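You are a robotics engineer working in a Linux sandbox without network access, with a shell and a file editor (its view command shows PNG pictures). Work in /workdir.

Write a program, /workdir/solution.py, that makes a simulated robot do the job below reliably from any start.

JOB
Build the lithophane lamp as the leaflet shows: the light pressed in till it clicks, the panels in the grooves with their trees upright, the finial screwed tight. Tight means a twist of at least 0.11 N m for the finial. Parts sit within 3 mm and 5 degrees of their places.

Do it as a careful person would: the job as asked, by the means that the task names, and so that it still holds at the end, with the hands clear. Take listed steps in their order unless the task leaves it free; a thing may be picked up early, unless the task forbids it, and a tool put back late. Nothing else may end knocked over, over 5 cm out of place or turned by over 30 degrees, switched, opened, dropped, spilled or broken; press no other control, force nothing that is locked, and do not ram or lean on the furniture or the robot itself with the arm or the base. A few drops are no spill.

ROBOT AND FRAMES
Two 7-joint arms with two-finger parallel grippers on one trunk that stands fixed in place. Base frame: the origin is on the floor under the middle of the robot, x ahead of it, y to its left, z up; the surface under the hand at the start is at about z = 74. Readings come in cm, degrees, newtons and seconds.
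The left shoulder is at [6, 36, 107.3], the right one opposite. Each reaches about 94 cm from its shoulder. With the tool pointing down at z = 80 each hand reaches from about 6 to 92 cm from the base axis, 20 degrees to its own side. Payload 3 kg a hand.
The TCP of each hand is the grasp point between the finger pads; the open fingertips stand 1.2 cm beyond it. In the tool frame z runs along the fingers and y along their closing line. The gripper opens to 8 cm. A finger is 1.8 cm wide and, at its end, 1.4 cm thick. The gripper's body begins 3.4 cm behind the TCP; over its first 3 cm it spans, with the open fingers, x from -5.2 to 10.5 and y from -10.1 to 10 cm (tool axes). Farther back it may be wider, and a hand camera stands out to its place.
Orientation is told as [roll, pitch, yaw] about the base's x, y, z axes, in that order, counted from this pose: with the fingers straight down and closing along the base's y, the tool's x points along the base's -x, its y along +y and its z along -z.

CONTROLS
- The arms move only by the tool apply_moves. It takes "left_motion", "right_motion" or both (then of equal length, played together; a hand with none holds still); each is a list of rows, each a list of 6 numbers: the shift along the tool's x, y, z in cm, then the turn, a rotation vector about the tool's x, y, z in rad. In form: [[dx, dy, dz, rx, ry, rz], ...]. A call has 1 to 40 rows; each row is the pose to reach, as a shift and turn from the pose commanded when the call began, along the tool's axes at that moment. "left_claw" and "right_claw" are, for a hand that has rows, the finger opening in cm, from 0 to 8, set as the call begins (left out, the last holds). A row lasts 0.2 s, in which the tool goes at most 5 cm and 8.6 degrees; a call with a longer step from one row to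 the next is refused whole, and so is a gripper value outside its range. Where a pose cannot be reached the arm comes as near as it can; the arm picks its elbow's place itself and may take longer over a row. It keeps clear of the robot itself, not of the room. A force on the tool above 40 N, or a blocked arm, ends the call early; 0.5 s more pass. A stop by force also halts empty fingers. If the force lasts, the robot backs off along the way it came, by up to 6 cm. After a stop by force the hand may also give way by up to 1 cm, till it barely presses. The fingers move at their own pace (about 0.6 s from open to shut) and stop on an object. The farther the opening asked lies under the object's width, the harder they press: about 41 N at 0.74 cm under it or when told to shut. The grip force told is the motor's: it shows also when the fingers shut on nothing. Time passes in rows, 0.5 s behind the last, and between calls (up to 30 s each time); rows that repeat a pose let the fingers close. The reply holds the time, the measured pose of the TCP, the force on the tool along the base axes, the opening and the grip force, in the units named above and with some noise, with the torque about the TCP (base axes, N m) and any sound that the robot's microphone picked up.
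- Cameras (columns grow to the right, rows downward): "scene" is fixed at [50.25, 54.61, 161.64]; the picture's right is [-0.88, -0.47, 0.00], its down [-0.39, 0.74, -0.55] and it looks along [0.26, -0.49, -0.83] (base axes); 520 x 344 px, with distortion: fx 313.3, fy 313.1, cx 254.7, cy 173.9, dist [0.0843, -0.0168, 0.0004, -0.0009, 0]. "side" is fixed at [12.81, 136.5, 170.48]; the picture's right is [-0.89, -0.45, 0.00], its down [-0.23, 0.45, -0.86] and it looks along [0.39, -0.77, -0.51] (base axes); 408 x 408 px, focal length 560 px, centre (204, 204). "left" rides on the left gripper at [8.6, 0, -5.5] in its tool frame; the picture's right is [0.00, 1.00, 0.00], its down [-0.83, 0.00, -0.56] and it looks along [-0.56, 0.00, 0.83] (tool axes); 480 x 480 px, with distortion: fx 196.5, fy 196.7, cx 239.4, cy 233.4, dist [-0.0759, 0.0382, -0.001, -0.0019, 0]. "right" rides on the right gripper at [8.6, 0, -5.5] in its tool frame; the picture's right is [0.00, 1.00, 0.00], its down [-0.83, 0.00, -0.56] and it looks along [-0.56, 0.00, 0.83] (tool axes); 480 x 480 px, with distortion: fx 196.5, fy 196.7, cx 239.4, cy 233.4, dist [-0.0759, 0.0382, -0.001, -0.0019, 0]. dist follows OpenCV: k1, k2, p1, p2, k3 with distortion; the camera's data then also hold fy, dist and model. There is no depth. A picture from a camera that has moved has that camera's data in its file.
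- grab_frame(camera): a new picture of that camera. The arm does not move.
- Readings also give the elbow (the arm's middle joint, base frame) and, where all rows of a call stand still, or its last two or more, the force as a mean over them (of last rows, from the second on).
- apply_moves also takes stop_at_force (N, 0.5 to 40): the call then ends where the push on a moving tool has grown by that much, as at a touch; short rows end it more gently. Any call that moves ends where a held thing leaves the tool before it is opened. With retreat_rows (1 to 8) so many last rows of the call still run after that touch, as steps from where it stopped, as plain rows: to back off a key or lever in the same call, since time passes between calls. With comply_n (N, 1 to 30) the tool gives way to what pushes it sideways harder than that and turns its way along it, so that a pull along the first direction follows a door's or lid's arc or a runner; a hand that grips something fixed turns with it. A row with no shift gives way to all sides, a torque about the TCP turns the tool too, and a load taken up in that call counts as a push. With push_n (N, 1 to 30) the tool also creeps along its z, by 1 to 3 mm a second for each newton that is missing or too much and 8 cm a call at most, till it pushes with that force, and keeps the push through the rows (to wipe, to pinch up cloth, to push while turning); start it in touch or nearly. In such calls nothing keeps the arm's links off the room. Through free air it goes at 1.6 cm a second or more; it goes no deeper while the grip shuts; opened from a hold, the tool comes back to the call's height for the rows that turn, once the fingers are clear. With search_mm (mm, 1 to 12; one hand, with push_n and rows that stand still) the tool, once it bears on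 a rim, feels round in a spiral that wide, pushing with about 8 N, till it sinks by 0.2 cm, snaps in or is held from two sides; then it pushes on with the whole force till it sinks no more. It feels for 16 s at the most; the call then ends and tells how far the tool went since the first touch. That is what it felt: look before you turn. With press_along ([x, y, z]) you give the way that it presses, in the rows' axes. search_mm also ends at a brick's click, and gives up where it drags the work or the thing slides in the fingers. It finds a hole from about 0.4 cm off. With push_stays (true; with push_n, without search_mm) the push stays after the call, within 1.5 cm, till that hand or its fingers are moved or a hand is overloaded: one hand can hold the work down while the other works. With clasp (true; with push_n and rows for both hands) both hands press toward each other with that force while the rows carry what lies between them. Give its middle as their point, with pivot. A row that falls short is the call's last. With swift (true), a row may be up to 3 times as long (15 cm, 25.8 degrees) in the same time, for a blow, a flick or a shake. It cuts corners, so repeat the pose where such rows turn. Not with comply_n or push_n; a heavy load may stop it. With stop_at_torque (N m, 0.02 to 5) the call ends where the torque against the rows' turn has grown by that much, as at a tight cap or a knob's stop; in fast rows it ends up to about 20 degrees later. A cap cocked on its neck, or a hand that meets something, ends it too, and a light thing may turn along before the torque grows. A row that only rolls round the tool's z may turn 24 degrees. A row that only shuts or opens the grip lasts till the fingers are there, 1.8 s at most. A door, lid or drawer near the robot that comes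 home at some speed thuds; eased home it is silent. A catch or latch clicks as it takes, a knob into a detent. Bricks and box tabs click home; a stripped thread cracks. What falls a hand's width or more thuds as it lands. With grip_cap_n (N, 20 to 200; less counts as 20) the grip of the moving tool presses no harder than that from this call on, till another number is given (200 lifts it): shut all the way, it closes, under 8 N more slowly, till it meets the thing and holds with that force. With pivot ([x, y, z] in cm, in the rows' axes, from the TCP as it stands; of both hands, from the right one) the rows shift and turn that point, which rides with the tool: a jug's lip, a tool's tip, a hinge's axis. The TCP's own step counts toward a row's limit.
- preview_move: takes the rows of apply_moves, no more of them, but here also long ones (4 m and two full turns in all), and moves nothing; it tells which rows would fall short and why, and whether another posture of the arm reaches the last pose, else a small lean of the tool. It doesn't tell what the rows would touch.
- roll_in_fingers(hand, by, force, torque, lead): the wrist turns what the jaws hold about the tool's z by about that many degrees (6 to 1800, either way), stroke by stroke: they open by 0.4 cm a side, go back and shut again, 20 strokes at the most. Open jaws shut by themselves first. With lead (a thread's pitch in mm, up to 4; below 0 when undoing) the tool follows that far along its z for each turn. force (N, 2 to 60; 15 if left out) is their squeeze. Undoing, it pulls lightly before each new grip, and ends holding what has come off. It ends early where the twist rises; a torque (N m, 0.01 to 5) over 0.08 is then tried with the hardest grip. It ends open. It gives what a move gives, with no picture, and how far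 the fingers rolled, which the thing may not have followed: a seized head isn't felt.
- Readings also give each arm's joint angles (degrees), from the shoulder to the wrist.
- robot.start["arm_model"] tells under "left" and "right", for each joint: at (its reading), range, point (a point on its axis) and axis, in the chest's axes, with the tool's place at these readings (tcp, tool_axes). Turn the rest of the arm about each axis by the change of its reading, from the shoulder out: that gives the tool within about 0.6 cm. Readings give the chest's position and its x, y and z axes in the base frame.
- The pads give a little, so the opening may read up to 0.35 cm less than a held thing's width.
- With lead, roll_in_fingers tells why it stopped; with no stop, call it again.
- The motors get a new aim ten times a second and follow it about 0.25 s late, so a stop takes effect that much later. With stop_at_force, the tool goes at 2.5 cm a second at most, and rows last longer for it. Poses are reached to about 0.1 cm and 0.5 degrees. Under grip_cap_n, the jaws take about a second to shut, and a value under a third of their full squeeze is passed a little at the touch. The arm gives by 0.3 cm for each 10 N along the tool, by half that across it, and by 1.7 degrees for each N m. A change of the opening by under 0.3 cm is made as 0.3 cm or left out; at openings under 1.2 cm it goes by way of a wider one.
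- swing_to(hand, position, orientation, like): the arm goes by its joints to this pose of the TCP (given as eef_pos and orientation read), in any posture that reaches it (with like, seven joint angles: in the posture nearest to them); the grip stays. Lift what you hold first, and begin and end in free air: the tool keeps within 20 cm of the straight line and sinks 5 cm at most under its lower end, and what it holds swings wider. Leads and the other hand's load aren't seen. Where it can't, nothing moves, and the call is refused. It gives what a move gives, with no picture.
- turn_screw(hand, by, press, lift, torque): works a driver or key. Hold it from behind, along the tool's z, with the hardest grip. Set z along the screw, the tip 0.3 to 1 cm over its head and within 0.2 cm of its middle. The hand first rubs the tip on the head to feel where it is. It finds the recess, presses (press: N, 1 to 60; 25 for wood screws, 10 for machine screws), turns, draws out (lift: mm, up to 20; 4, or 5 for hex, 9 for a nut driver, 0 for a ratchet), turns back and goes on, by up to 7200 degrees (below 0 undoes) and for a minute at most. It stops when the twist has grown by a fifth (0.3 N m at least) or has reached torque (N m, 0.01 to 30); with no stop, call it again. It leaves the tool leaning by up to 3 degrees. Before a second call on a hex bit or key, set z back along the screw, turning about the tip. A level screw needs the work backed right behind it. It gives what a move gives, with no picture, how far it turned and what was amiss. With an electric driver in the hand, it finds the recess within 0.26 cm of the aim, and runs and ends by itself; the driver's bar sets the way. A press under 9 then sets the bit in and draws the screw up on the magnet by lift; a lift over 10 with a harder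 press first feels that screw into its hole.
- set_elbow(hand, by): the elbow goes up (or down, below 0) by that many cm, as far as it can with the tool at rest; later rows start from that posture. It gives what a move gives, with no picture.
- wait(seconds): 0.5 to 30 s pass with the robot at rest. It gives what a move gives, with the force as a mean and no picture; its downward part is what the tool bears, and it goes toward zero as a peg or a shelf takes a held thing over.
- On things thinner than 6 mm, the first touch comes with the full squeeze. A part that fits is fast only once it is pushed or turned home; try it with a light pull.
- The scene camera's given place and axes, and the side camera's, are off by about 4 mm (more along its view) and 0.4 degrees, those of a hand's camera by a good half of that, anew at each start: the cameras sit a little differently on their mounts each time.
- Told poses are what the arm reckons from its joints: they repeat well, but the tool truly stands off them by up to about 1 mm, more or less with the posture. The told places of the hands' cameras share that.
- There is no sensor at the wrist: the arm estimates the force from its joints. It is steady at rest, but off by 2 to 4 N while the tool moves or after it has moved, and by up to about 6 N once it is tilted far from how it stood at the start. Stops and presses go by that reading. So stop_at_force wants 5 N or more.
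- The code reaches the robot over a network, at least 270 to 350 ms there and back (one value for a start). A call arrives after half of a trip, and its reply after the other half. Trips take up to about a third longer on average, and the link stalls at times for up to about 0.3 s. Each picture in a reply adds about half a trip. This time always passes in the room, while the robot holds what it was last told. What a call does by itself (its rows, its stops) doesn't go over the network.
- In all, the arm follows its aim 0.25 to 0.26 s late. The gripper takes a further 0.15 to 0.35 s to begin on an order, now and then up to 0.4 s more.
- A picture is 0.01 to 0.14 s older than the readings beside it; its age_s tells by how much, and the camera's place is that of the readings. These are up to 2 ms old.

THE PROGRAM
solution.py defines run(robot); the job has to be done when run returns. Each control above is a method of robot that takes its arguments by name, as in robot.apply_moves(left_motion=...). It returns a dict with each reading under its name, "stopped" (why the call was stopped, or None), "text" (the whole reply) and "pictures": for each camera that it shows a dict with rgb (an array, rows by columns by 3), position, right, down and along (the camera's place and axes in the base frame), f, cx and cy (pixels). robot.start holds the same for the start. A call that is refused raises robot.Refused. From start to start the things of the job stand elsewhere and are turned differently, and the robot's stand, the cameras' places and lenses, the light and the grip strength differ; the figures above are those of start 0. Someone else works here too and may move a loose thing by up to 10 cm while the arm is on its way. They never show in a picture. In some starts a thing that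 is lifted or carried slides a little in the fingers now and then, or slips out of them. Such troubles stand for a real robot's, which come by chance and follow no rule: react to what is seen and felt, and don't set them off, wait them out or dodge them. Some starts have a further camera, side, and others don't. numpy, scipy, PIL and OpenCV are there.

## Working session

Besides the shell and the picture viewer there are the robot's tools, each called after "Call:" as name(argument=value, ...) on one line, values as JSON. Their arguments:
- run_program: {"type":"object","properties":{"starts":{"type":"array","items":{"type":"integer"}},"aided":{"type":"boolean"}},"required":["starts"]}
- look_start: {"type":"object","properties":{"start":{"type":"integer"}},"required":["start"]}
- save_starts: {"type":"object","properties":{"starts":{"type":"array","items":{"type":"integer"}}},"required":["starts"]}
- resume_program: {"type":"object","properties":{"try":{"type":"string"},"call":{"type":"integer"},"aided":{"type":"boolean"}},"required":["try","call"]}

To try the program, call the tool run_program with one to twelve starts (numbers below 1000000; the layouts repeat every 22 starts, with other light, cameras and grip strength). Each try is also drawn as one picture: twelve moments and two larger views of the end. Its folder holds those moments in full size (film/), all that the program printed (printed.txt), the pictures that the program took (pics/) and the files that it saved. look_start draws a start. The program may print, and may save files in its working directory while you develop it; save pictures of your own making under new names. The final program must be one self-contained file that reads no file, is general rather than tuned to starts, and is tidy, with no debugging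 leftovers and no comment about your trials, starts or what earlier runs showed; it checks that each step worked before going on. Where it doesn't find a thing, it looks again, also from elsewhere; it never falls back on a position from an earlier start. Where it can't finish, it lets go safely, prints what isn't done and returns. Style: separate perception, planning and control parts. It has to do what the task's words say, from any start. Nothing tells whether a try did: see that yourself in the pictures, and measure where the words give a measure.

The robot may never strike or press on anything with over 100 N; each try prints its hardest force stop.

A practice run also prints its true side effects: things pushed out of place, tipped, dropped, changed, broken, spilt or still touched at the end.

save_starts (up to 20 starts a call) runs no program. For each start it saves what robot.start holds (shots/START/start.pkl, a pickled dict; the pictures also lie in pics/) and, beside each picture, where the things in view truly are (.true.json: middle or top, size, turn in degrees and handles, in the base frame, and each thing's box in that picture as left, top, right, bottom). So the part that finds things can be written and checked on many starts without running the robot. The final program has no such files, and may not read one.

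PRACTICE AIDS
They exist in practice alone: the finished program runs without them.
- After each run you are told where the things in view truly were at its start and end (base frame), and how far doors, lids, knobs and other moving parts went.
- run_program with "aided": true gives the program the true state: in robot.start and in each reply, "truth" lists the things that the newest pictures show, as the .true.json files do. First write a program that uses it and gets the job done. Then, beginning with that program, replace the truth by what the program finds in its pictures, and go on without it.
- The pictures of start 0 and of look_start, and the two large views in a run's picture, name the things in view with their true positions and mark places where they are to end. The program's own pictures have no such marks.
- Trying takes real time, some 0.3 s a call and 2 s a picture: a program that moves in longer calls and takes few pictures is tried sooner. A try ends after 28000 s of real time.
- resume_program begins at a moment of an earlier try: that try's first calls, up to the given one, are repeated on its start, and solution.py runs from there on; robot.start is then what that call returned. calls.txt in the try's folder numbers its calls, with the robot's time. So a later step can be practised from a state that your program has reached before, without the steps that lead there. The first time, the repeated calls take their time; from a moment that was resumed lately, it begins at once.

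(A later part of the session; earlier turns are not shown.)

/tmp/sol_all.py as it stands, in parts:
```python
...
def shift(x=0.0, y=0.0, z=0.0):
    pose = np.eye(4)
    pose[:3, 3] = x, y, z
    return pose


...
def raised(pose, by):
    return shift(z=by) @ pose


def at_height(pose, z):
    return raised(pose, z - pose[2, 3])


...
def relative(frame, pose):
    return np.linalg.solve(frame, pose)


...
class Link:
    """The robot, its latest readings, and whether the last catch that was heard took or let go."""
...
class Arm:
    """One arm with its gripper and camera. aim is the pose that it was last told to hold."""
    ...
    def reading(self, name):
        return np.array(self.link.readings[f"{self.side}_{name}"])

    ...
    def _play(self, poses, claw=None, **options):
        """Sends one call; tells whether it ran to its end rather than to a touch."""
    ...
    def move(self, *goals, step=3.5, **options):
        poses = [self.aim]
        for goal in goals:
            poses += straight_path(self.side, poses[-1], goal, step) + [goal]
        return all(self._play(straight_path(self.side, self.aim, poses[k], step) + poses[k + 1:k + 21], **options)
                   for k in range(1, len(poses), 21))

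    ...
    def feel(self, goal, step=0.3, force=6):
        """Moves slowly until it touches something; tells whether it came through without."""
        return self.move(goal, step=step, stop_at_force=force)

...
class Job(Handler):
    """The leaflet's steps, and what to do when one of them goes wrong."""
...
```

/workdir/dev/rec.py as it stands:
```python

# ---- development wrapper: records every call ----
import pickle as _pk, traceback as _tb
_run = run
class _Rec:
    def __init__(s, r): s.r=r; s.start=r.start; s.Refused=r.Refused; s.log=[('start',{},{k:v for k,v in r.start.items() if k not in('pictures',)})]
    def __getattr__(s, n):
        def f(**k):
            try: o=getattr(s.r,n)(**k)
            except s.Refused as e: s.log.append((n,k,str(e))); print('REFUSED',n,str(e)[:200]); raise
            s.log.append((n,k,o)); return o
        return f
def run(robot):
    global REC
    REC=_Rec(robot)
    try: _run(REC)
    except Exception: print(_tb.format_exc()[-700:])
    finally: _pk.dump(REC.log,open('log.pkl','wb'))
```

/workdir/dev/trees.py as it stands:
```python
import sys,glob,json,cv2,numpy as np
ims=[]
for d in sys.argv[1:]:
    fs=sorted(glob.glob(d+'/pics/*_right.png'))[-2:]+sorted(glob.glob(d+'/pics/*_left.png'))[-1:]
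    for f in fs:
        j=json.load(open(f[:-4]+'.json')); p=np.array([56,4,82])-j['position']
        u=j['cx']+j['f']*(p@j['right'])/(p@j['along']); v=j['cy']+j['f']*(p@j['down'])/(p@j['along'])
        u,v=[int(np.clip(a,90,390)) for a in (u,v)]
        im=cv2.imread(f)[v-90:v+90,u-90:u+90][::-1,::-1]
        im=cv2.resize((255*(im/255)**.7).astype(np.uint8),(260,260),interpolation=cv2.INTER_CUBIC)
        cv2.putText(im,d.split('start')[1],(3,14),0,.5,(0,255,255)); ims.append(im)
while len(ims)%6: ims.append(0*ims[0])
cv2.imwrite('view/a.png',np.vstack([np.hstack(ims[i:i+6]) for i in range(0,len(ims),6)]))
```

View /workdir/runs/033_start221/film.png

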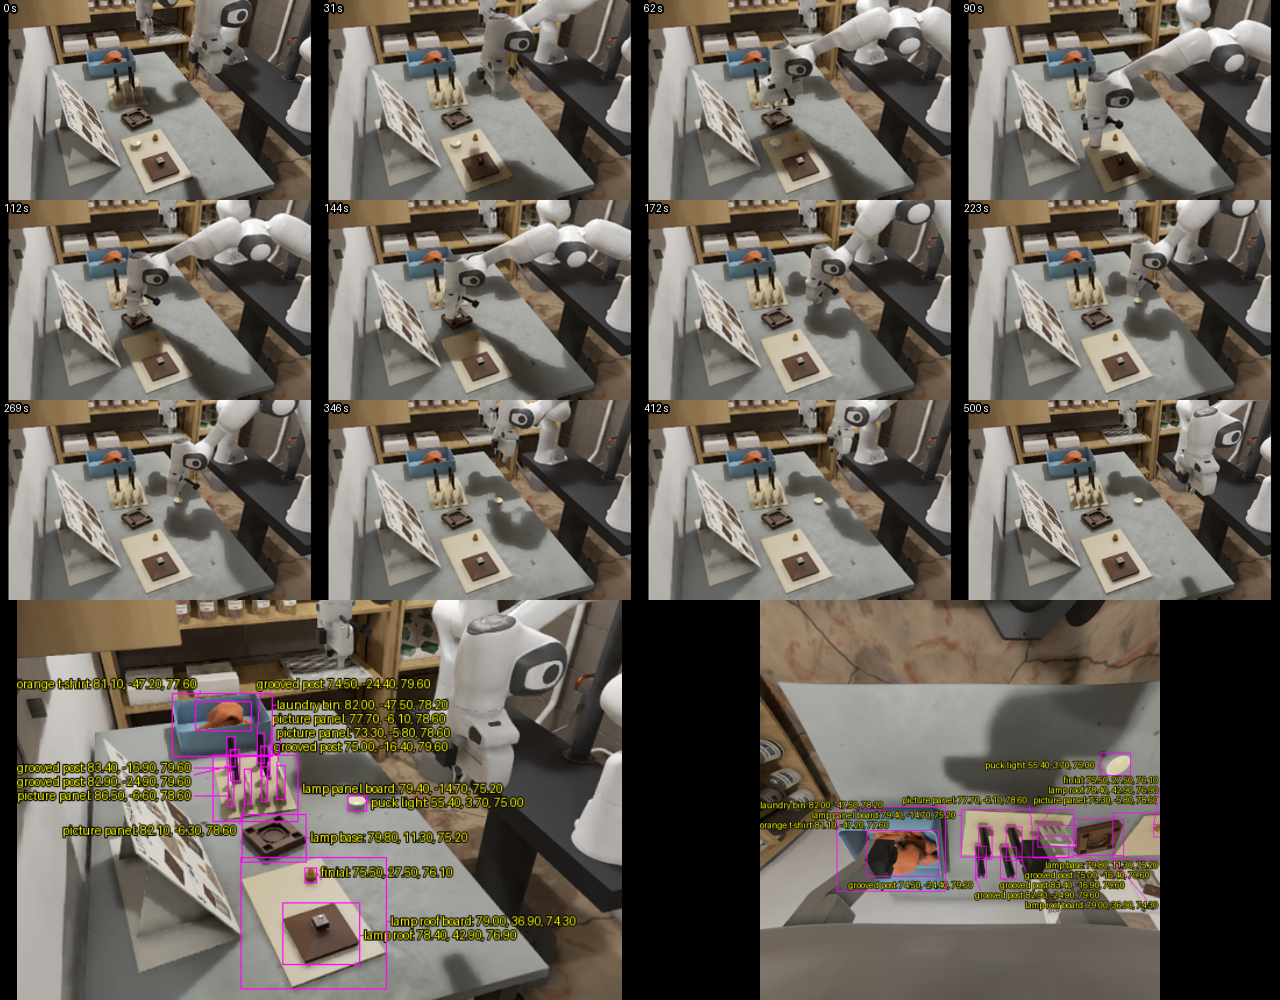

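```bash
cd /workdir; sed -n 38,80p runs/033_start221/calls.txt | cut -c1-200; cat dev/mk.sh; ls dev; python dev/trees.py runs/033_start2{27,28,29,31,32,33,34}
```

```text
38 99.9 s apply_moves
39 103.0 s apply_moves
40 108.1 s apply_moves
41 111.8 s apply_moves
42 112.2 s grab_frame
43 114.7 s apply_moves
44 116.6 s apply_moves
45 116.9 s grab_frame
46 119.6 s apply_moves
47 121.3 s apply_moves
48 124.8 s apply_moves
49 125.2 s grab_frame
50 129.9 s apply_moves
51 130.2 s grab_frame
52 134.3 s apply_moves
53 136.4 s apply_moves
54 136.8 s grab_frame
55 139.6 s apply_moves
56 142.1 s apply_moves
57 144.4 s apply_moves
58 146.2 s apply_moves
59 148.1 s apply_moves
60 150.6 s apply_moves
61 152.6 s apply_moves
62 154.7 s apply_moves
63 155.1 s grab_frame
64 158.8 s apply_moves
65 161.1 s apply_moves
66 162.8 s apply_moves
67 167.7 s apply_moves
68 171.6 s apply_moves
69 174.0 s apply_moves
70 175.7 s apply_moves
71 179.2 s apply_moves
72 179.6 s grab_frame
73 184.1 s apply_moves
74 184.5 s grab_frame
75 188.4 s apply_moves
76 188.8 s grab_frame
77 191.9 s apply_moves
78 192.3 s grab_frame
79 199.8 s apply_moves
80 200.2 s grab_frame
cd /workdir && cat src/[0-8]*.py $1 dev/spy.py dev/rec.py > solution.py && python -c "import ast;ast.parse(open('solution.py').read())"
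cam.py
collect1.py
drop.py
drop2.py
drops.py
ed.py
explib.py
final.sh
lay.py
lib.py
mk.sh
moved.py
plan_all.py
rec.py
res.py
sheet.py
show.py
sp.sh
spy.py
summ.py
trees.py
```

View /workdir/view/a.png

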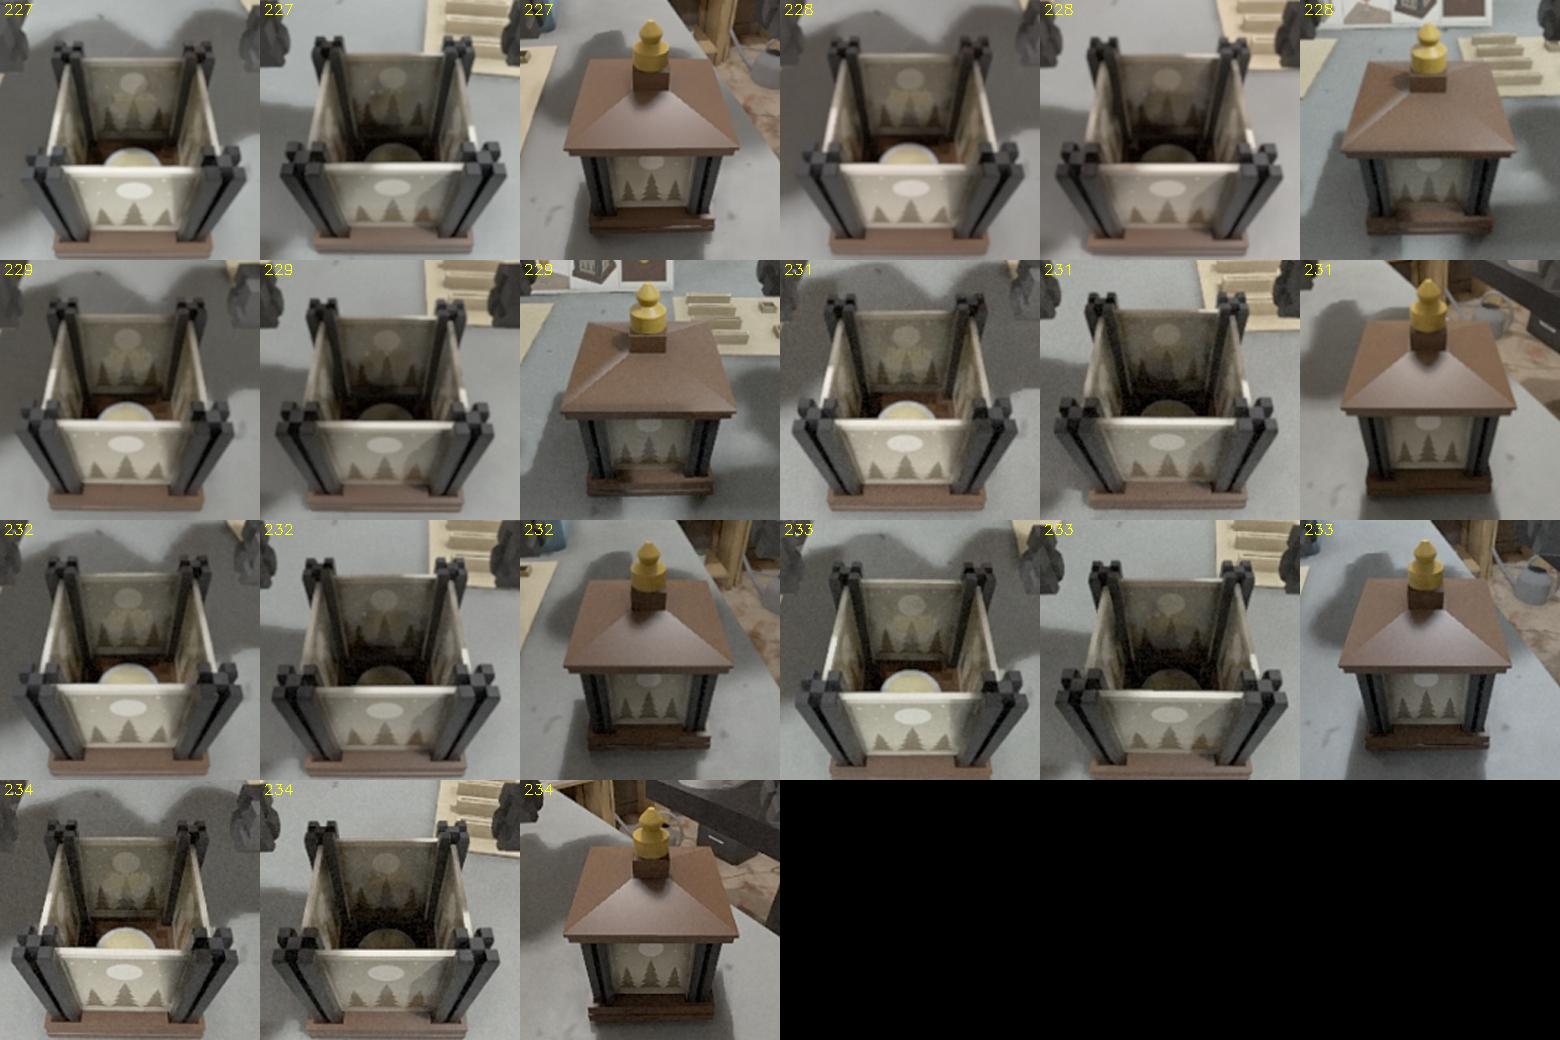

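```bash
cd /workdir && cp solution.py /tmp/final_v1.py && cat dev/spy.py dev/rec.py dev/res.py | cut -c1-260; grep -l "pop" runs/*/spy.txt runs/*/printed.txt; grep -h "## click" runs/0{25,31}*/spy.txt; grep -h -B6 -A12 "## click" runs/031_start1/spy.txt | cut -c1-230
```

```text
# ---- development: estimates against truth ----
import time as _time
np.set_printoptions(precision=2,suppress=True,linewidth=200)
_N={'lamp':'lamp base','base':'lamp base','light':'puck light','post':'grooved post','panel':'picture panel','roof':'lamp roof','finial':'finial'}
_out=open('spy.txt','w')
def _say(*a):
    t=[o['time_s'] for n,k,o in REC.log if isinstance(o,dict) and 'time_s' in o][-1]
    print(len(REC.log)-1,t,*a,file=_out,flush=True)
def _cmp(p):
    o=REC.log[-1][2]; c=p.point(z=(p.shape.height or 2.4)/2); T=[t for t in (o.get('truth') or []) if t['name']==_N[p.shape.name]]
    s='%s %s s%.2f'%(p.shape.name,c,p.support)
    if T:
        t=min(T,key=lambda t:length(t['centre']-c)); s+=' err %s yaw %.1f lean %.1f/%s'%(c-t['centre'],wrap(yaw_of(p.pose)-t['yaw'],90) if p.shape.symmetry else 0,lean_of(p.pose),t['tilt'])
    return s
def _note(self,*a):
    b=[]
    for x in a:
        if isinstance(x,Part): x=_cmp(x)
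        elif isinstance(x,dict): x=[l for l in x['text'].split('\n') if not l.startswith(('left_','right_','chest','time_s','left joints','right joints'))]
        elif isinstance(x,np.ndarray) and x.shape==(4,4): x=to_row(relative(x,self.arm.pose))
        elif isinstance(x,float): x=round(x,3)
        b.append(x)
    _say('##',*b)
Job.note=_note
_fit=fit
def fit(views,free,*a,**k):
    _fit(views,free,*a,**k)
    import sys
    if sys._getframe(1).f_code.co_name in('settle','refine'): return
    for p in free:
        _say('   ',_cmp(p) if isinstance(p,Part) else ('mount',to_row(p.pose)*[1,1,1,57.3,57.3,57.3]))
def _wrap(name):
    f=getattr(Job,name)
    def g(self,*a,**k):
        _say(name,*[x.name if isinstance(x,Shape) else x for x in a if isinstance(x,(Shape,str,tuple,int))]); return f(self,*a,**k)
    setattr(Job,name,g)
for _n in ('calibrate','inspect','pick','watch_held','insert','sweep','search_lamp','look_for'): _wrap(_n)
_call=Link.call
def _c(self,control,**k):
    o=_call(self,control,**k)
    if o['stopped'] or o.get('heard') or 'reach' in o['text']:
        h='left' if 'left_motion' in k or k.get('hand')=='left' else 'right'
        _say('  !',o[h+'_eef_pos'],o[h+'_force'],(o['stopped'] or '')[15:90],o.get('heard') or '','REACH'*('reach' in o['text']))
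    return o
Link.call=_c

# ---- development wrapper: records every call ----
import pickle as _pk, traceback as _tb
_run = run
class _Rec:
    def __init__(s, r): s.r=r; s.start=r.start; s.Refused=r.Refused; s.log=[('start',{},{k:v for k,v in r.start.items() if k not in('pictures',)})]
    def __getattr__(s, n):
        def f(**k):
            try: o=getattr(s.r,n)(**k)
            except s.Refused as e: s.log.append((n,k,str(e))); print('REFUSED',n,str(e)[:200]); raise
            s.log.append((n,k,o)); return o
        return f
def run(robot):
    global REC
    REC=_Rec(robot)
    try: _run(REC)
    except Exception: print(_tb.format_exc()[-700:])
    finally: _pk.dump(REC.log,open('log.pkl','wb'))
# usage: res.py rundir [extra.py]  -> builds a solution.py that takes its state from the truth at a resumed moment
import sys,subprocess
exec(open('/workdir/dev/lib.py').read())
V,M,log=loadrun(sys.argv[1])
s='''
_M=%r
_init=Job.__init__
def _tp(truth):
    o=[]
    for t in truth:
        sh={'lamp base':BASE,'puck light':LIGHT,'grooved post':POST,'picture panel':PANEL,'lamp roof':ROOF,'finial':FINIAL}.get(t['name'])
        if sh:
            p=Part(sh,upright((*t['centre'][:2],t['foot_top_z'][0]),t['yaw']+90*(sh is PANEL))); p.support=.3; p.t=t; o.append(p)
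    return o
def _i(self,robot):
    _init(self,robot)
    for h,a in self.arms.items(): a.mount.pose=from_row(_M[h]); a.mount.known=True
    P=_tp(robot.grab_frame(camera='scene')['truth'])
    P.sort(key=lambda p:[BASE,*HANDLING].index(p.shape))
    self.lamp.parts=P[:1]; self.lamp.parts=[p for p in P if self.lamp.covers(p.point())]
    if not self.lamp.count(LIGHT) and self.lamp.count(POST): self.lamp.parts.insert(1,Part(LIGHT,self.lamp.seat_of(LIGHT,(0,0))))
    self.bench.loose=[p for p in P if p not in self.lamp.parts and p.t['tilt']<2]
    self.bench.lost=[Part(p.shape,at_height(p.pose,BOARD)) for p in P if p not in self.lamp.parts and p.t['tilt']>=2]
    self.link.latched=self.lamp.base.point()[0]<62
    self.arm=min(self.arms.values(),key=lambda a:-length(place(a.pose)-(50,MIDDLE+35*OUTWARD[a.side],102)))
Job.__init__=_i
'''%{h:to_row(m.pose).tolist() for h,m in M.items()}
if len(sys.argv)>2: s+=open(sys.argv[2]).read()
open('/tmp/extra.py','w').write(s)
subprocess.run('sh /workdir/dev/mk.sh /tmp/extra.py',shell=True)
runs/019_start10/spy.txt
69 158.9 ## click True 1.55 [-9.7  3.2 22.8]
66 156.4 ## click True 1.3 [-13.4   0.6  20.7]
70 163.6 ## click True 1.3 [-8.7  3.  18.7]
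66 155.7 ## click True 1.3 [-7.5  2.5 18.7]
61 155.6 ## click True 1.55 [-14.1   3.1  24.6]
60 153.1 ## click True 1.3 [-5.   3.3 20.4]
60 152.9 ## click True 1.3 [-9.3  2.3 20.2]
73 181.9 ## click True 1.3 [-6.6  2.4 20. ]
59 150.5 ## click True 1.05 [-8.5  3.8 20.2]
61 160.5 ## click True 1.55 [-9.3  6.6 24.1]
45 120.3 ## sunk -0.012
46 123.7 inspect
51 133.8     lamp [79.86 11.37 75.19] s0.27 err [ 0.06  0.07 -0.01] yaw 0.5 lean 0.2/0
51 133.8 ## check light [79.87 11.34 76.52] s0.24 err [0.07 0.04 0.22] yaw 0.0 lean 0.8/0 0.337
54 140.3     lamp [79.73 11.41 75.28] s0.25 err [-0.07  0.11  0.08] yaw 0.6 lean 0.1/0
61 155.6   ! [79.86, 11.36, 78.49] [-14.1, 3.1, 24.6]  snap 
61 155.6 ## click True 1.55 [-14.1   3.1  24.6]
65 162.3     lamp [79.76 11.39 75.29] s0.25 err [-0.04  0.09  0.09] yaw 0.6 lean 0.1/0
71 181.9 inspect
76 191.8     lamp [56.01  3.92 75.14] s0.27 err [ 0.01  0.02 -0.06] yaw 0.7 lean 0.1/0
76 191.8 calibrate right
92 229.6     lamp [56.03  3.83 75.14] s0.31 err [ 0.03 -0.07 -0.06] yaw 0.3 lean 0.1/0
92 229.6     ('mount', array([-0.17, -0.17, -0.07, -0.25,  0.05,  0.13]))
92 229.6 pick post
96 240.3     post [ 74.59 -24.51  79.55] s0.33 err [ 0.09 -0.11 -0.05] yaw 0.4 lean 0.1/0
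96 240.3 ## measure post [ 74.59 -24.51  79.55] s0.33 err [ 0.09 -0.11 -0.05] yaw 0.4 lean 0.1/0
101 252.5 insert
103 261.8 watch_held
104 261.8     post [60.24  7.79 83.5 ] s0.39 err [ 0.04 -0.01  0.  ] yaw 0.0 lean 0.3/0
```

```bash
cd /workdir && grep -B8 -A4 "pop" runs/019_start10/spy.txt | cut -c1-200; cat > /tmp/stop.py <<'E'

_fb=Job.fetch_base
def _f(self):
    try: _fb(self)
    finally:
        for i,(n,k,o) in enumerate(REC.log):
            if i>52 and n=='apply_moves': print(i,o['left_eef_pos'],o['left_orientation'],o['left_force'],o['left_torque'],o['left_finger_gap'],o['left_finger_force'],o.get('heard'),(o['stopped'] or '')[15:40])
        raise RuntimeError('stop')
Job.fetch_base=_f
E
sh dev/mk.sh /tmp/stop.py
```

```text
51 120.2 inspect
57 129.9     lamp [79.69 11.46 75.26] s0.29 c0.00 err [ 0.09 -0.04  0.06] yaw 0.3 lean 0.1/0
57 129.9     light [79.65 11.45 76.38] s0.24 c0.41 err [ 0.05 -0.05  0.08] yaw 0.0 lean 0.3/0
57 129.9 ## check light [79.65 11.45 76.38] s0.24 c0.41 err [ 0.05 -0.05  0.08] yaw 0.0 lean 0.3/0 0.133
60 136.8     lamp [79.67 11.5  75.28] s0.31 c0.00 err [ 0.07 -0.    0.08] yaw 0.2 lean 0.1/0
66 150.4   ! [79.69, 11.5, 78.5] [-12.3, 4.3, 22.1]  snap 
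66 150.4 ## click snap 1.3 [-12.3   4.3  22.1]
70 156.7     lamp [79.67 11.48 75.27] s0.30 c0.00 err [ 0.07 -0.02  0.07] yaw 0.2 lean 0.1/0
75 172.5   ! [56.04, 3.89, 77.79] [-1.5, -0.6, 3.3] 9 (left hand): the force on the tool changed by as much as was asked; the c pop 
76 174.8 inspect
82 184.1     lamp [56.15  3.92 75.25] s0.29 c0.00 err [ 0.05 -0.08  0.05] yaw -0.1 lean 0.1/0
82 184.1 calibrate right
104 227.4     lamp [56.03  3.94 75.24] s0.30 c0.00 err [-0.07 -0.06  0.04] yaw 0.5 lean 0.1/0
```

Call:
run_program(starts=[221], aided=true)

```text
start 221: the program ran to its end; ended at 186 s after 75 calls; force stops 0; side effects: none; picture: runs/034_start221/film.png
truly, at the start (base frame, cm): lamp base middle [79.8, 11.4, 75.2], turned -72.0 degrees; grooved post middle [75.0, -16.4, 79.6], turned -94.0 degrees; picture panel middle [73.3, -5.8, 78.6], turned -94.0 degrees; grooved post middle [83.4, -16.9, 79.6], turned -94.0 degrees; picture panel middle [77.7, -6.1, 78.6], turned -94.0 degrees; grooved post middle [74.5, -24.4, 79.6], turned -94.0 degrees; picture panel middle [82.1, -6.3, 78.6], turned -94.0 degrees; grooved post middle [82.9, -24.9, 79.6], turned -94.0 degrees; picture panel middle [86.5, -6.6, 78.6], turned -94.0 degrees; lamp roof middle [78.4, 42.9, 76.9], turned -84.0 degrees; puck light middle [84.4, 28.4, 75.6], turned -84.0 degrees; finial middle [75.5, 27.5, 76.1], turned -84.0 degrees; lamp panel board middle [79.4, -14.7, 75.2], turned -94.0 degrees; orange t-shirt middle [81.1, -47.2, 77.6], its own corners (two of the hem, then the upper outer ends) [[81.6, -55.1, 74.5], [80.7, -47.9, 74.5], [90.9, -42.2, 74.5], [73.4, -52.6, 74.5]], the middle of its top edge [83.4, -38.8, 74.9], 21% lying open; laundry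 bin middle [82.0, -47.5, 78.2], turned 0.0 degrees; lamp roof board middle [79.0, 36.9, 74.3], turned -84.0 degrees
truly, at the end (base frame, cm): lamp base middle [56.1, 3.9, 75.2], turned -90.0 degrees; grooved post middle [75.0, -16.4, 79.6], turned -94.0 degrees; picture panel middle [73.3, -5.8, 78.6], turned -94.0 degrees; grooved post middle [83.4, -16.9, 79.6], turned -94.0 degrees; picture panel middle [77.7, -6.1, 78.6], turned -94.0 degrees; grooved post middle [74.5, -24.4, 79.6], turned -94.0 degrees; picture panel middle [82.1, -6.3, 78.6], turned -94.0 degrees; grooved post middle [82.9, -24.9, 79.6], turned -94.0 degrees; picture panel middle [86.5, -6.6, 78.6], turned -94.0 degrees; lamp roof middle [78.4, 42.9, 76.9], turned -84.0 degrees; puck light middle [56.1, 3.9, 76.2], turned -116.0 degrees; finial middle [75.5, 27.5, 76.1], turned -84.0 degrees; lamp panel board middle [79.4, -14.7, 75.2], turned -94.0 degrees; orange t-shirt middle [81.1, -47.2, 77.6], its own corners (two of the hem, then the upper outer ends) [[81.6, -55.1, 74.5], [80.7, -47.9, 74.5], [90.9, -42.2, 74.5], [73.4, -52.6, 74.5]], the middle of its top edge [83.4, -38.8, 74.9], 21% lying open; lamp roof board middle [79.0, 36.9, 74.3], turned -84.0 degrees; laundry bin middle [82.0, -47.5, 78.2], turned 0.0 degrees
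53 [79.73, 11.35, 80.68] [-0.1, 0.0, -30.1] [-0.3, 0.3, 0.0] [-0.05, -0.12, 0.05] 0.0 22.3 None 
55 [79.69, 11.35, 78.86] [-0.1, 0.0, -30.2] [-0.9, 0.1, 0.0] [0.0, -0.24, 0.03] 0.0 21.5 None 
56 [79.77, 11.35, 78.55] [-0.1, 0.0, -30.1] [-1.6, 0.4, 4.3] [0.13, -0.12, 0.05] 0.0 21.8 None 
57 [79.8, 11.35, 78.54] [-0.1, 0.0, -30.1] [-4.6, 1.4, 9.0] [0.15, -0.04, 0.06] 0.0 21.2 None 
58 [79.81, 11.35, 78.53] [-0.1, 0.0, -30.2] [-6.9, 2.1, 12.6] [0.18, -0.01, 0.03] 0.0 21.9 None 
59 [79.81, 11.35, 78.52] [-0.1, 0.0, -30.2] [-9.7, 2.9, 17.7] [0.2, 0.07, 0.07] 0.0 21.9 None 
60 [79.8, 11.35, 78.41] [0.0, 0.0, -30.1] [-12.7, 3.8, 19.7] [0.19, -0.03, 0.07] 0.0 22.0 snap 
61 [79.77, 11.35, 80.54] [-0.1, 0.0, -30.1] [-0.5, 1.0, -0.8] [-0.09, -0.14, -0.12] 0.0 22.0 None 
62 [79.67, 11.31, 79.85] [-0.1, -0.1, -29.7] [-0.2, 1.3, -1.5] [-0.17, -0.11, -0.05] 6.05 0.1 None 
63 [79.67, 11.31, 79.83] [-0.1, 0.0, -29.7] [-0.5, 1.4, -1.6] [-0.21, -0.15, -0.06] 6.05 0.0 None 
65 [79.7, 11.31, 77.7] [-0.1, 0.0, -29.7] [0.6, 1.5, -0.7] [-0.16, -0.16, 0.07] 6.05 0.1 None 
66 [79.7, 11.32, 77.7] [-0.2, 0.0, -30.0] [0.2, 1.4, -0.8] [-0.1, -0.25, 0.11] 4.39 27.3 None 
67 [79.69, 11.31, 79.14] [-0.2, 0.0, -30.1] [0.4, 1.1, -3.7] [-0.08, -0.09, -0.14] 4.39 27.8 None 
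68 [56.03, 3.92, 79.13] [-0.4, -0.2, -48.0] [0.3, 1.5, -3.1] [-0.11, -0.08, -0.17] 4.39 28.0 None 
69 [56.03, 3.96, 77.8] [-0.4, -0.1, -48.5] [0.2, -0.4, -2.9] [0.1, -0.1, 0.05] 4.39 27.3 None 
70 [56.03, 3.96, 77.81] [-0.4, -0.1, -48.5] [0.5, 0.0, -0.8] [-0.02, 0.03, 0.03] 5.99 0.0 None 
71 [55.98, 3.87, 86.28] [-0.4, -0.1, -48.4] [-0.4, 0.3, -0.2] [-0.09, -0.21, -0.02] 5.99 0.0 None 
72 [56.06, 6.04, 86.25] [0.0, 0.2, -90.1] [-0.2, 0.5, -0.4] [-0.01, -0.17, -0.09] 7.99 0.0 None 
74 [54.02, 4.06, 86.28] [0.0, 0.1, -0.3] [-1.6, 1.1, 0.6] [-0.01, -0.29, -0.12] 7.99 0.2 None 
Traceback (most recent call last):
  File "solution.py", line 1734, in run
    try: _run(REC)
         ~~~~^^^^^
  File "solution.py", line 1660, in run
    job.work()
    ~~~~~~~~^^
  File "solution.py", line 1638, in work
    action()
    ~~~~~~^^
  File "solution.py", line 1671, in _f
    raise RuntimeError('stop')
RuntimeError: stop
```

```bash
cd /workdir && cat > solution.py <<'E'
def run(robot):
    def p(n,o): print(n,o['left_eef_pos'],o['left_orientation'],o['left_force'],o['left_torque'],o['left_finger_gap'],o['left_finger_force'],o.get('heard'),(o.get('stopped') or '')[15:60])
    def t(): print([(t['name'],t['centre'],t['tilt']) for t in robot.grab_frame(camera='left')['truth'] if t['name'] in('lamp base','puck light')])
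    p('start',robot.start); t()
    if robot.start['left_finger_gap']>5:
        p('shut',robot.apply_moves(left_motion=[[0]*6]*6,left_claw=0)); t()
    p('lift',robot.apply_moves(left_motion=[[0,0,-z,0,0,0] for z in (.375,.75,1.125,1.5,1.5)])); t()
    raise RuntimeError('probe')
E
```

```text
(no output)
```

Call:
resume_program(try="033_start221", call=65, aided=true)

```text
start 221: the program crashed; ended at 164 s after 3 calls; force stops 0; side effects: lamp light is still touched; picture: runs/035_start221/film.png
truly, at the start (base frame, cm): lamp base middle [79.8, 11.4, 75.2], turned -72.0 degrees; grooved post middle [75.0, -16.4, 79.6], turned -94.0 degrees; picture panel middle [73.3, -5.8, 78.6], turned -94.0 degrees; grooved post middle [83.4, -16.9, 79.6], turned -94.0 degrees; picture panel middle [77.7, -6.1, 78.6], turned -94.0 degrees; grooved post middle [74.5, -24.4, 79.6], turned -94.0 degrees; picture panel middle [82.1, -6.3, 78.6], turned -94.0 degrees; grooved post middle [82.9, -24.9, 79.6], turned -94.0 degrees; picture panel middle [86.5, -6.6, 78.6], turned -94.0 degrees; lamp roof middle [78.4, 42.9, 76.9], turned -84.0 degrees; puck light middle [84.4, 28.4, 75.6], turned -84.0 degrees; finial middle [75.5, 27.5, 76.1], turned -84.0 degrees; lamp panel board middle [79.4, -14.7, 75.2], turned -94.0 degrees; orange t-shirt middle [81.1, -47.2, 77.6], its own corners (two of the hem, then the upper outer ends) [[81.6, -55.1, 74.5], [80.7, -47.9, 74.5], [90.9, -42.2, 74.5], [73.4, -52.6, 74.5]], the middle of its top edge [83.4, -38.8, 74.9], 21% lying open; laundry bin middle [82.0, -47.5, 78.2], turned 0.0 degrees; lamp roof board middle [79.0, 36.9, 74.3], turned -84.0 degrees
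truly, at the end (base frame, cm): lamp base middle [79.8, 11.3, 75.2], turned -72.0 degrees; grooved post middle [75.0, -16.4, 79.6], turned -94.0 degrees; picture panel middle [73.3, -5.8, 78.6], turned -94.0 degrees; grooved post middle [83.4, -16.9, 79.6], turned -94.0 degrees; picture panel middle [77.7, -6.1, 78.6], turned -94.0 degrees; grooved post middle [74.5, -24.4, 79.6], turned -94.0 degrees; picture panel middle [82.1, -6.3, 78.6], turned -94.0 degrees; grooved post middle [82.9, -24.9, 79.6], turned -94.0 degrees; picture panel middle [86.5, -6.6, 78.6], turned -94.0 degrees; lamp roof middle [78.4, 42.9, 76.9], turned -84.0 degrees; puck light middle [79.8, 11.3, 77.7], turned -94.0 degrees; finial middle [75.5, 27.5, 76.1], turned -84.0 degrees; lamp leaflet middle [104.8, 19.1, 87.3], turned -83.0 degrees; lamp panel board middle [79.4, -14.7, 75.2], turned -94.0 degrees; lamp roof board middle [79.0, 36.9, 74.3], turned -84.0 degrees; orange t-shirt middle [81.1, -47.2, 77.6], its own corners (two of the hem, then the upper outer ends) [[81.6, -55.1, 74.5], [80.7, -47.9, 74.5], [90.9, -42.2, 74.5], [73.4, -52.6, 74.5]], the middle of its top edge [83.4, -38.8, 74.9], 21% lying open
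start [79.59, 11.39, 77.64] [0.0, 0.0, -30.0] [0.1, -0.1, 0.5] [-0.05, -0.17, 0.09] 4.39 27.9 pop 
[('lamp base', [79.8, 11.3, 75.2], 0), ('puck light', [79.8, 11.3, 76.2], 0)]
lift [79.6, 11.41, 79.13] [0.0, 0.0, -30.0] [-1.7, 0.2, -0.5] [-0.04, -0.46, -0.11] 4.39 27.5 None 
[('lamp base', [79.8, 11.3, 75.2], 0), ('puck light', [79.8, 11.3, 77.7], 0)]
Traceback (most recent call last):
  File "solution.py", line 8, in run
    raise RuntimeError('probe')
RuntimeError: probe
```

```bash
cd /workdir && cat > solution.py <<'E'
def run(robot):
    def p(n,o): print(n,o['left_eef_pos'],o['left_force'],o['left_finger_gap'],o['left_finger_force'],o.get('heard'),(o.get('stopped') or '')[15:60]); return str(o.get('heard'))
    def mv(x,y,z,n,**k): return robot.apply_moves(left_motion=[[x*min(i,n)/n,y*min(i,n)/n,z*min(i,n)/n,0,0,0] for i in range(1,n+2)],**k)
    def claw(c,n=6,**k): return robot.apply_moves(left_motion=[[0]*6]*n,left_claw=c,**k)
    z0=robot.start['left_eef_pos'][2]
    p('start',robot.start)
    def reclick():
        mv(0,0,-2.5,5); claw(0,grip_cap_n=200); o=mv(0,0,1.5,8)
        for i in range(7):
            o=mv(0,0,.25,4)
            if 'snap' in str(o.get('heard')) or o['left_force'][2]>30: break
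        p('  click',o); mv(0,0,-2.5,5); o=claw(6); mv(0,0,o['left_eef_pos'][2]-z0,10)
    for dy in (0,.15,-.15,.3):
        for cap in (200,20):
            if dy: mv(0,dy,0,2)
            h=p('shut %s %s'%(dy,cap),claw(0,8,**({'grip_cap_n':cap} if cap<200 else {})))
            o=claw(6,grip_cap_n=200); h+=str(o.get('heard'))
            if 'pop' in h: reclick()
    raise SystemExit
E
```

```text
(no output)
```

Call:
resume_program(try="033_start221", call=64, aided=true)

```text
start 221: the program ran to its end; ended at 241 s after 35 calls; force stops 0; side effects: none; picture: runs/036_start221/film.png
truly, at the start (base frame, cm): lamp base middle [79.8, 11.4, 75.2], turned -72.0 degrees; grooved post middle [75.0, -16.4, 79.6], turned -94.0 degrees; picture panel middle [73.3, -5.8, 78.6], turned -94.0 degrees; grooved post middle [83.4, -16.9, 79.6], turned -94.0 degrees; picture panel middle [77.7, -6.1, 78.6], turned -94.0 degrees; grooved post middle [74.5, -24.4, 79.6], turned -94.0 degrees; picture panel middle [82.1, -6.3, 78.6], turned -94.0 degrees; grooved post middle [82.9, -24.9, 79.6], turned -94.0 degrees; picture panel middle [86.5, -6.6, 78.6], turned -94.0 degrees; lamp roof middle [78.4, 42.9, 76.9], turned -84.0 degrees; puck light middle [84.4, 28.4, 75.6], turned -84.0 degrees; finial middle [75.5, 27.5, 76.1], turned -84.0 degrees; lamp panel board middle [79.4, -14.7, 75.2], turned -94.0 degrees; orange t-shirt middle [81.1, -47.2, 77.6], its own corners (two of the hem, then the upper outer ends) [[81.6, -55.1, 74.5], [80.7, -47.9, 74.5], [90.9, -42.2, 74.5], [73.4, -52.6, 74.5]], the middle of its top edge [83.4, -38.8, 74.9], 21% lying open; laundry bin middle [82.0, -47.5, 78.2], turned 0.0 degrees; lamp roof board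 middle [79.0, 36.9, 74.3], turned -84.0 degrees
truly, at the end (base frame, cm): lamp base middle [80.0, 11.9, 75.2], turned -71.0 degrees; grooved post middle [75.0, -16.4, 79.6], turned -94.0 degrees; picture panel middle [73.3, -5.8, 78.6], turned -94.0 degrees; grooved post middle [83.4, -16.9, 79.6], turned -94.0 degrees; picture panel middle [77.7, -6.1, 78.6], turned -94.0 degrees; grooved post middle [74.5, -24.4, 79.6], turned -94.0 degrees; picture panel middle [82.1, -6.3, 78.6], turned -94.0 degrees; grooved post middle [82.9, -24.9, 79.6], turned -94.0 degrees; picture panel middle [86.5, -6.6, 78.6], turned -94.0 degrees; lamp roof middle [78.4, 42.9, 76.9], turned -84.0 degrees; puck light middle [80.0, 11.9, 76.2], turned -94.0 degrees; finial middle [75.5, 27.5, 76.1], turned -84.0 degrees; lamp roof board middle [79.0, 36.9, 74.3], turned -84.0 degrees; lamp leaflet middle [104.8, 19.1, 87.3], turned -83.0 degrees; lamp panel board middle [79.4, -14.7, 75.2], turned -94.0 degrees; orange t-shirt middle [81.1, -47.2, 77.6], its own corners (two of the hem, then the upper outer ends) [[81.6, -55.1, 74.5], [80.7, -47.9, 74.5], [90.9, -42.2, 74.5], [73.4, -52.6, 74.5]], the middle of its top edge [83.4, -38.8, 74.9], 21% lying open
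start [79.6, 11.39, 77.64] [-0.8, -0.1, 0.3] 6.05 0.0 None 
shut 0 200 [79.59, 11.39, 77.64] [-0.1, -0.1, 0.5] 4.39 28.3 pop 
  click [79.65, 11.39, 78.41] [-16.0, 6.7, 27.7] 0.0 20.7 None 
shut 0 20 [79.6, 11.43, 77.59] [0.2, 0.7, 0.6] 4.41 16.7 None 
shut 0.15 200 [79.67, 11.56, 77.62] [-2.2, 2.2, 0.0] 4.39 27.9 None 
shut 0.15 20 [79.77, 11.69, 77.64] [-0.9, -0.6, -0.9] 4.41 16.2 None 
shut -0.15 200 [79.71, 11.57, 77.61] [-0.6, 0.8, -0.3] 4.39 27.9 None 
shut -0.15 20 [79.61, 11.44, 77.64] [-1.3, 1.9, -0.6] 4.41 16.9 None 
shut 0.3 200 [79.75, 11.69, 77.63] [-1.5, -0.3, -0.7] 4.39 28.0 None 
shut 0.3 20 [79.92, 11.95, 77.62] [-0.1, 0.3, 0.3] 4.41 16.8 None
```

```bash
cd /workdir && cat > /tmp/pop.py <<'E'

def run(robot):
    link=Link(robot); arm=Arm(link,'left'); link.latched=True; home=arm.pose
    rng=np.random.default_rng(1)
    def claw(c,**k): arm._play([arm.aim]*6,claw=c,**k)
    def rearm():
        g=arm.aim
        if arm.gap>5: claw(0)
        arm.move(raised(g,2),step=.5); arm.feel(raised(g,.4),step=.15); claw(6,grip_cap_n=200)
        touch=at_height(g,78.4); arm.move(raised(touch,2)); claw(0); arm.feel(raised(touch,.2))
        for depth in np.arange(.3,3,.25):
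            arm.feel(raised(touch,-depth),step=.07,force=25)
            if link.latched or arm.force>35: break
        print('   rearm',link.latched,arm.reading('force'))
        arm.move(raised(touch,2),step=.5); claw(6); arm.feel(g,step=.2)
    claw(0); print('first',link.latched); rearm()
    N={200:[0,0],20:[0,0]}
    for i in range(200):
        if not link.latched: print('not latched'); break
        cap=(200,20)[i%2]
        home=home.copy(); y=np.clip(relative(home,arm.pose)[1,3]*.5+rng.normal(0,.1),-.4,.4)
        x,z=rng.uniform(-.4,.05),rng.uniform(0,.1)
        arm.move(home@shift(x,y,-z))
        claw(0,**({'grip_cap_n':20} if cap==20 else {})); a=link.latched
        claw(6,grip_cap_n=200); N[cap][0]+=1
        if not link.latched:
            N[cap][1]+=1; print(i,cap,'shut' if not a else 'open',round(x,2),round(y,2),round(z,2)); rearm()
    print(N)
E
cat src/[0-8]*.py /tmp/pop.py > solution.py
```

```text
(no output)
```

Call:
resume_program(try="033_start221", call=64, aided=true)

```text
start 221: the program ran to its end; ended at 1553 s after 641 calls; force stops 0; side effects: none; picture: runs/037_start221/film.png
truly, at the start (base frame, cm): lamp base middle [79.8, 11.4, 75.2], turned -72.0 degrees; grooved post middle [75.0, -16.4, 79.6], turned -94.0 degrees; picture panel middle [73.3, -5.8, 78.6], turned -94.0 degrees; grooved post middle [83.4, -16.9, 79.6], turned -94.0 degrees; picture panel middle [77.7, -6.1, 78.6], turned -94.0 degrees; grooved post middle [74.5, -24.4, 79.6], turned -94.0 degrees; picture panel middle [82.1, -6.3, 78.6], turned -94.0 degrees; grooved post middle [82.9, -24.9, 79.6], turned -94.0 degrees; picture panel middle [86.5, -6.6, 78.6], turned -94.0 degrees; lamp roof middle [78.4, 42.9, 76.9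], turned -84.0 degrees; puck light middle [84.4, 28.4, 75.6], turned -84.0 degrees; finial middle [75.5, 27.5, 76.1], turned -84.0 degrees; lamp panel board middle [79.4, -14.7, 75.2], turned -94.0 degrees; orange t-shirt middle [81.1, -47.2, 77.6], its own corners (two of the hem, then the upper outer ends) [[81.6, -55.1, 74.5], [80.7, -47.9, 74.5], [90.9, -42.2, 74.5], [73.4, -52.6, 74.5]], the middle of its top edge [83.4, -38.8, 74.9], 21% lying open; laundry bin middle [82.0, -47.5, 78.2], turned 0.0 degrees; lamp roof board middle [79.0, 36.9, 74.3], turned -84.0 degrees
truly, at the end (base frame, cm): lamp base middle [79.4, 11.4, 75.2], turned -71.0 degrees; grooved post middle [75.0, -16.4, 79.6], turned -94.0 degrees; picture panel middle [73.3, -5.8, 78.6], turned -94.0 degrees; grooved post middle [83.4, -16.9, 79.6], turned -94.0 degrees; picture panel middle [77.7, -6.1, 78.6], turned -94.0 degrees; grooved post middle [74.5, -24.4, 79.6], turned -94.0 degrees; picture panel middle [82.1, -6.3, 78.6], turned -94.0 degrees; grooved post middle [82.9, -24.9, 79.6], turned -94.0 degrees; picture panel middle [86.5, -6.6, 78.6], turned -94.0 degrees; lamp roof middle [78.4, 42.9, 76.9], turned -84.0 degrees; puck light middle [79.4, 11.4, 76.2], turned -93.0 degrees; finial middle [75.5, 27.5, 76.1], turned -84.0 degrees; lamp panel board middle [79.4, -14.7, 75.2], turned -94.0 degrees; lamp roof board middle [79.0, 36.9, 74.3], turned -84.0 degrees; lamp leaflet middle [104.8, 19.1, 87.3], turned -83.0 degrees; orange t-shirt middle [81.1, -47.2, 77.6], its own corners (two of the hem, then the upper outer ends) [[81.6, -55.1, 74.5], [80.7, -47.9, 74.5], [90.9, -42.2, 74.5], [73.4, -52.6, 74.5]], the middle of its top edge [83.4, -38.8, 74.9], 21% lying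 open
first False
   rearm True [-9.9  2.1 21.5]
54 200 shut -0.09 -0.11 0.05
   rearm True [-11.8   5.1  20.4]
136 200 shut 0.04 0.16 0.02
   rearm True [-7.9  3.5 20.9]
{200: [100, 2], 20: [100, 0]}
```

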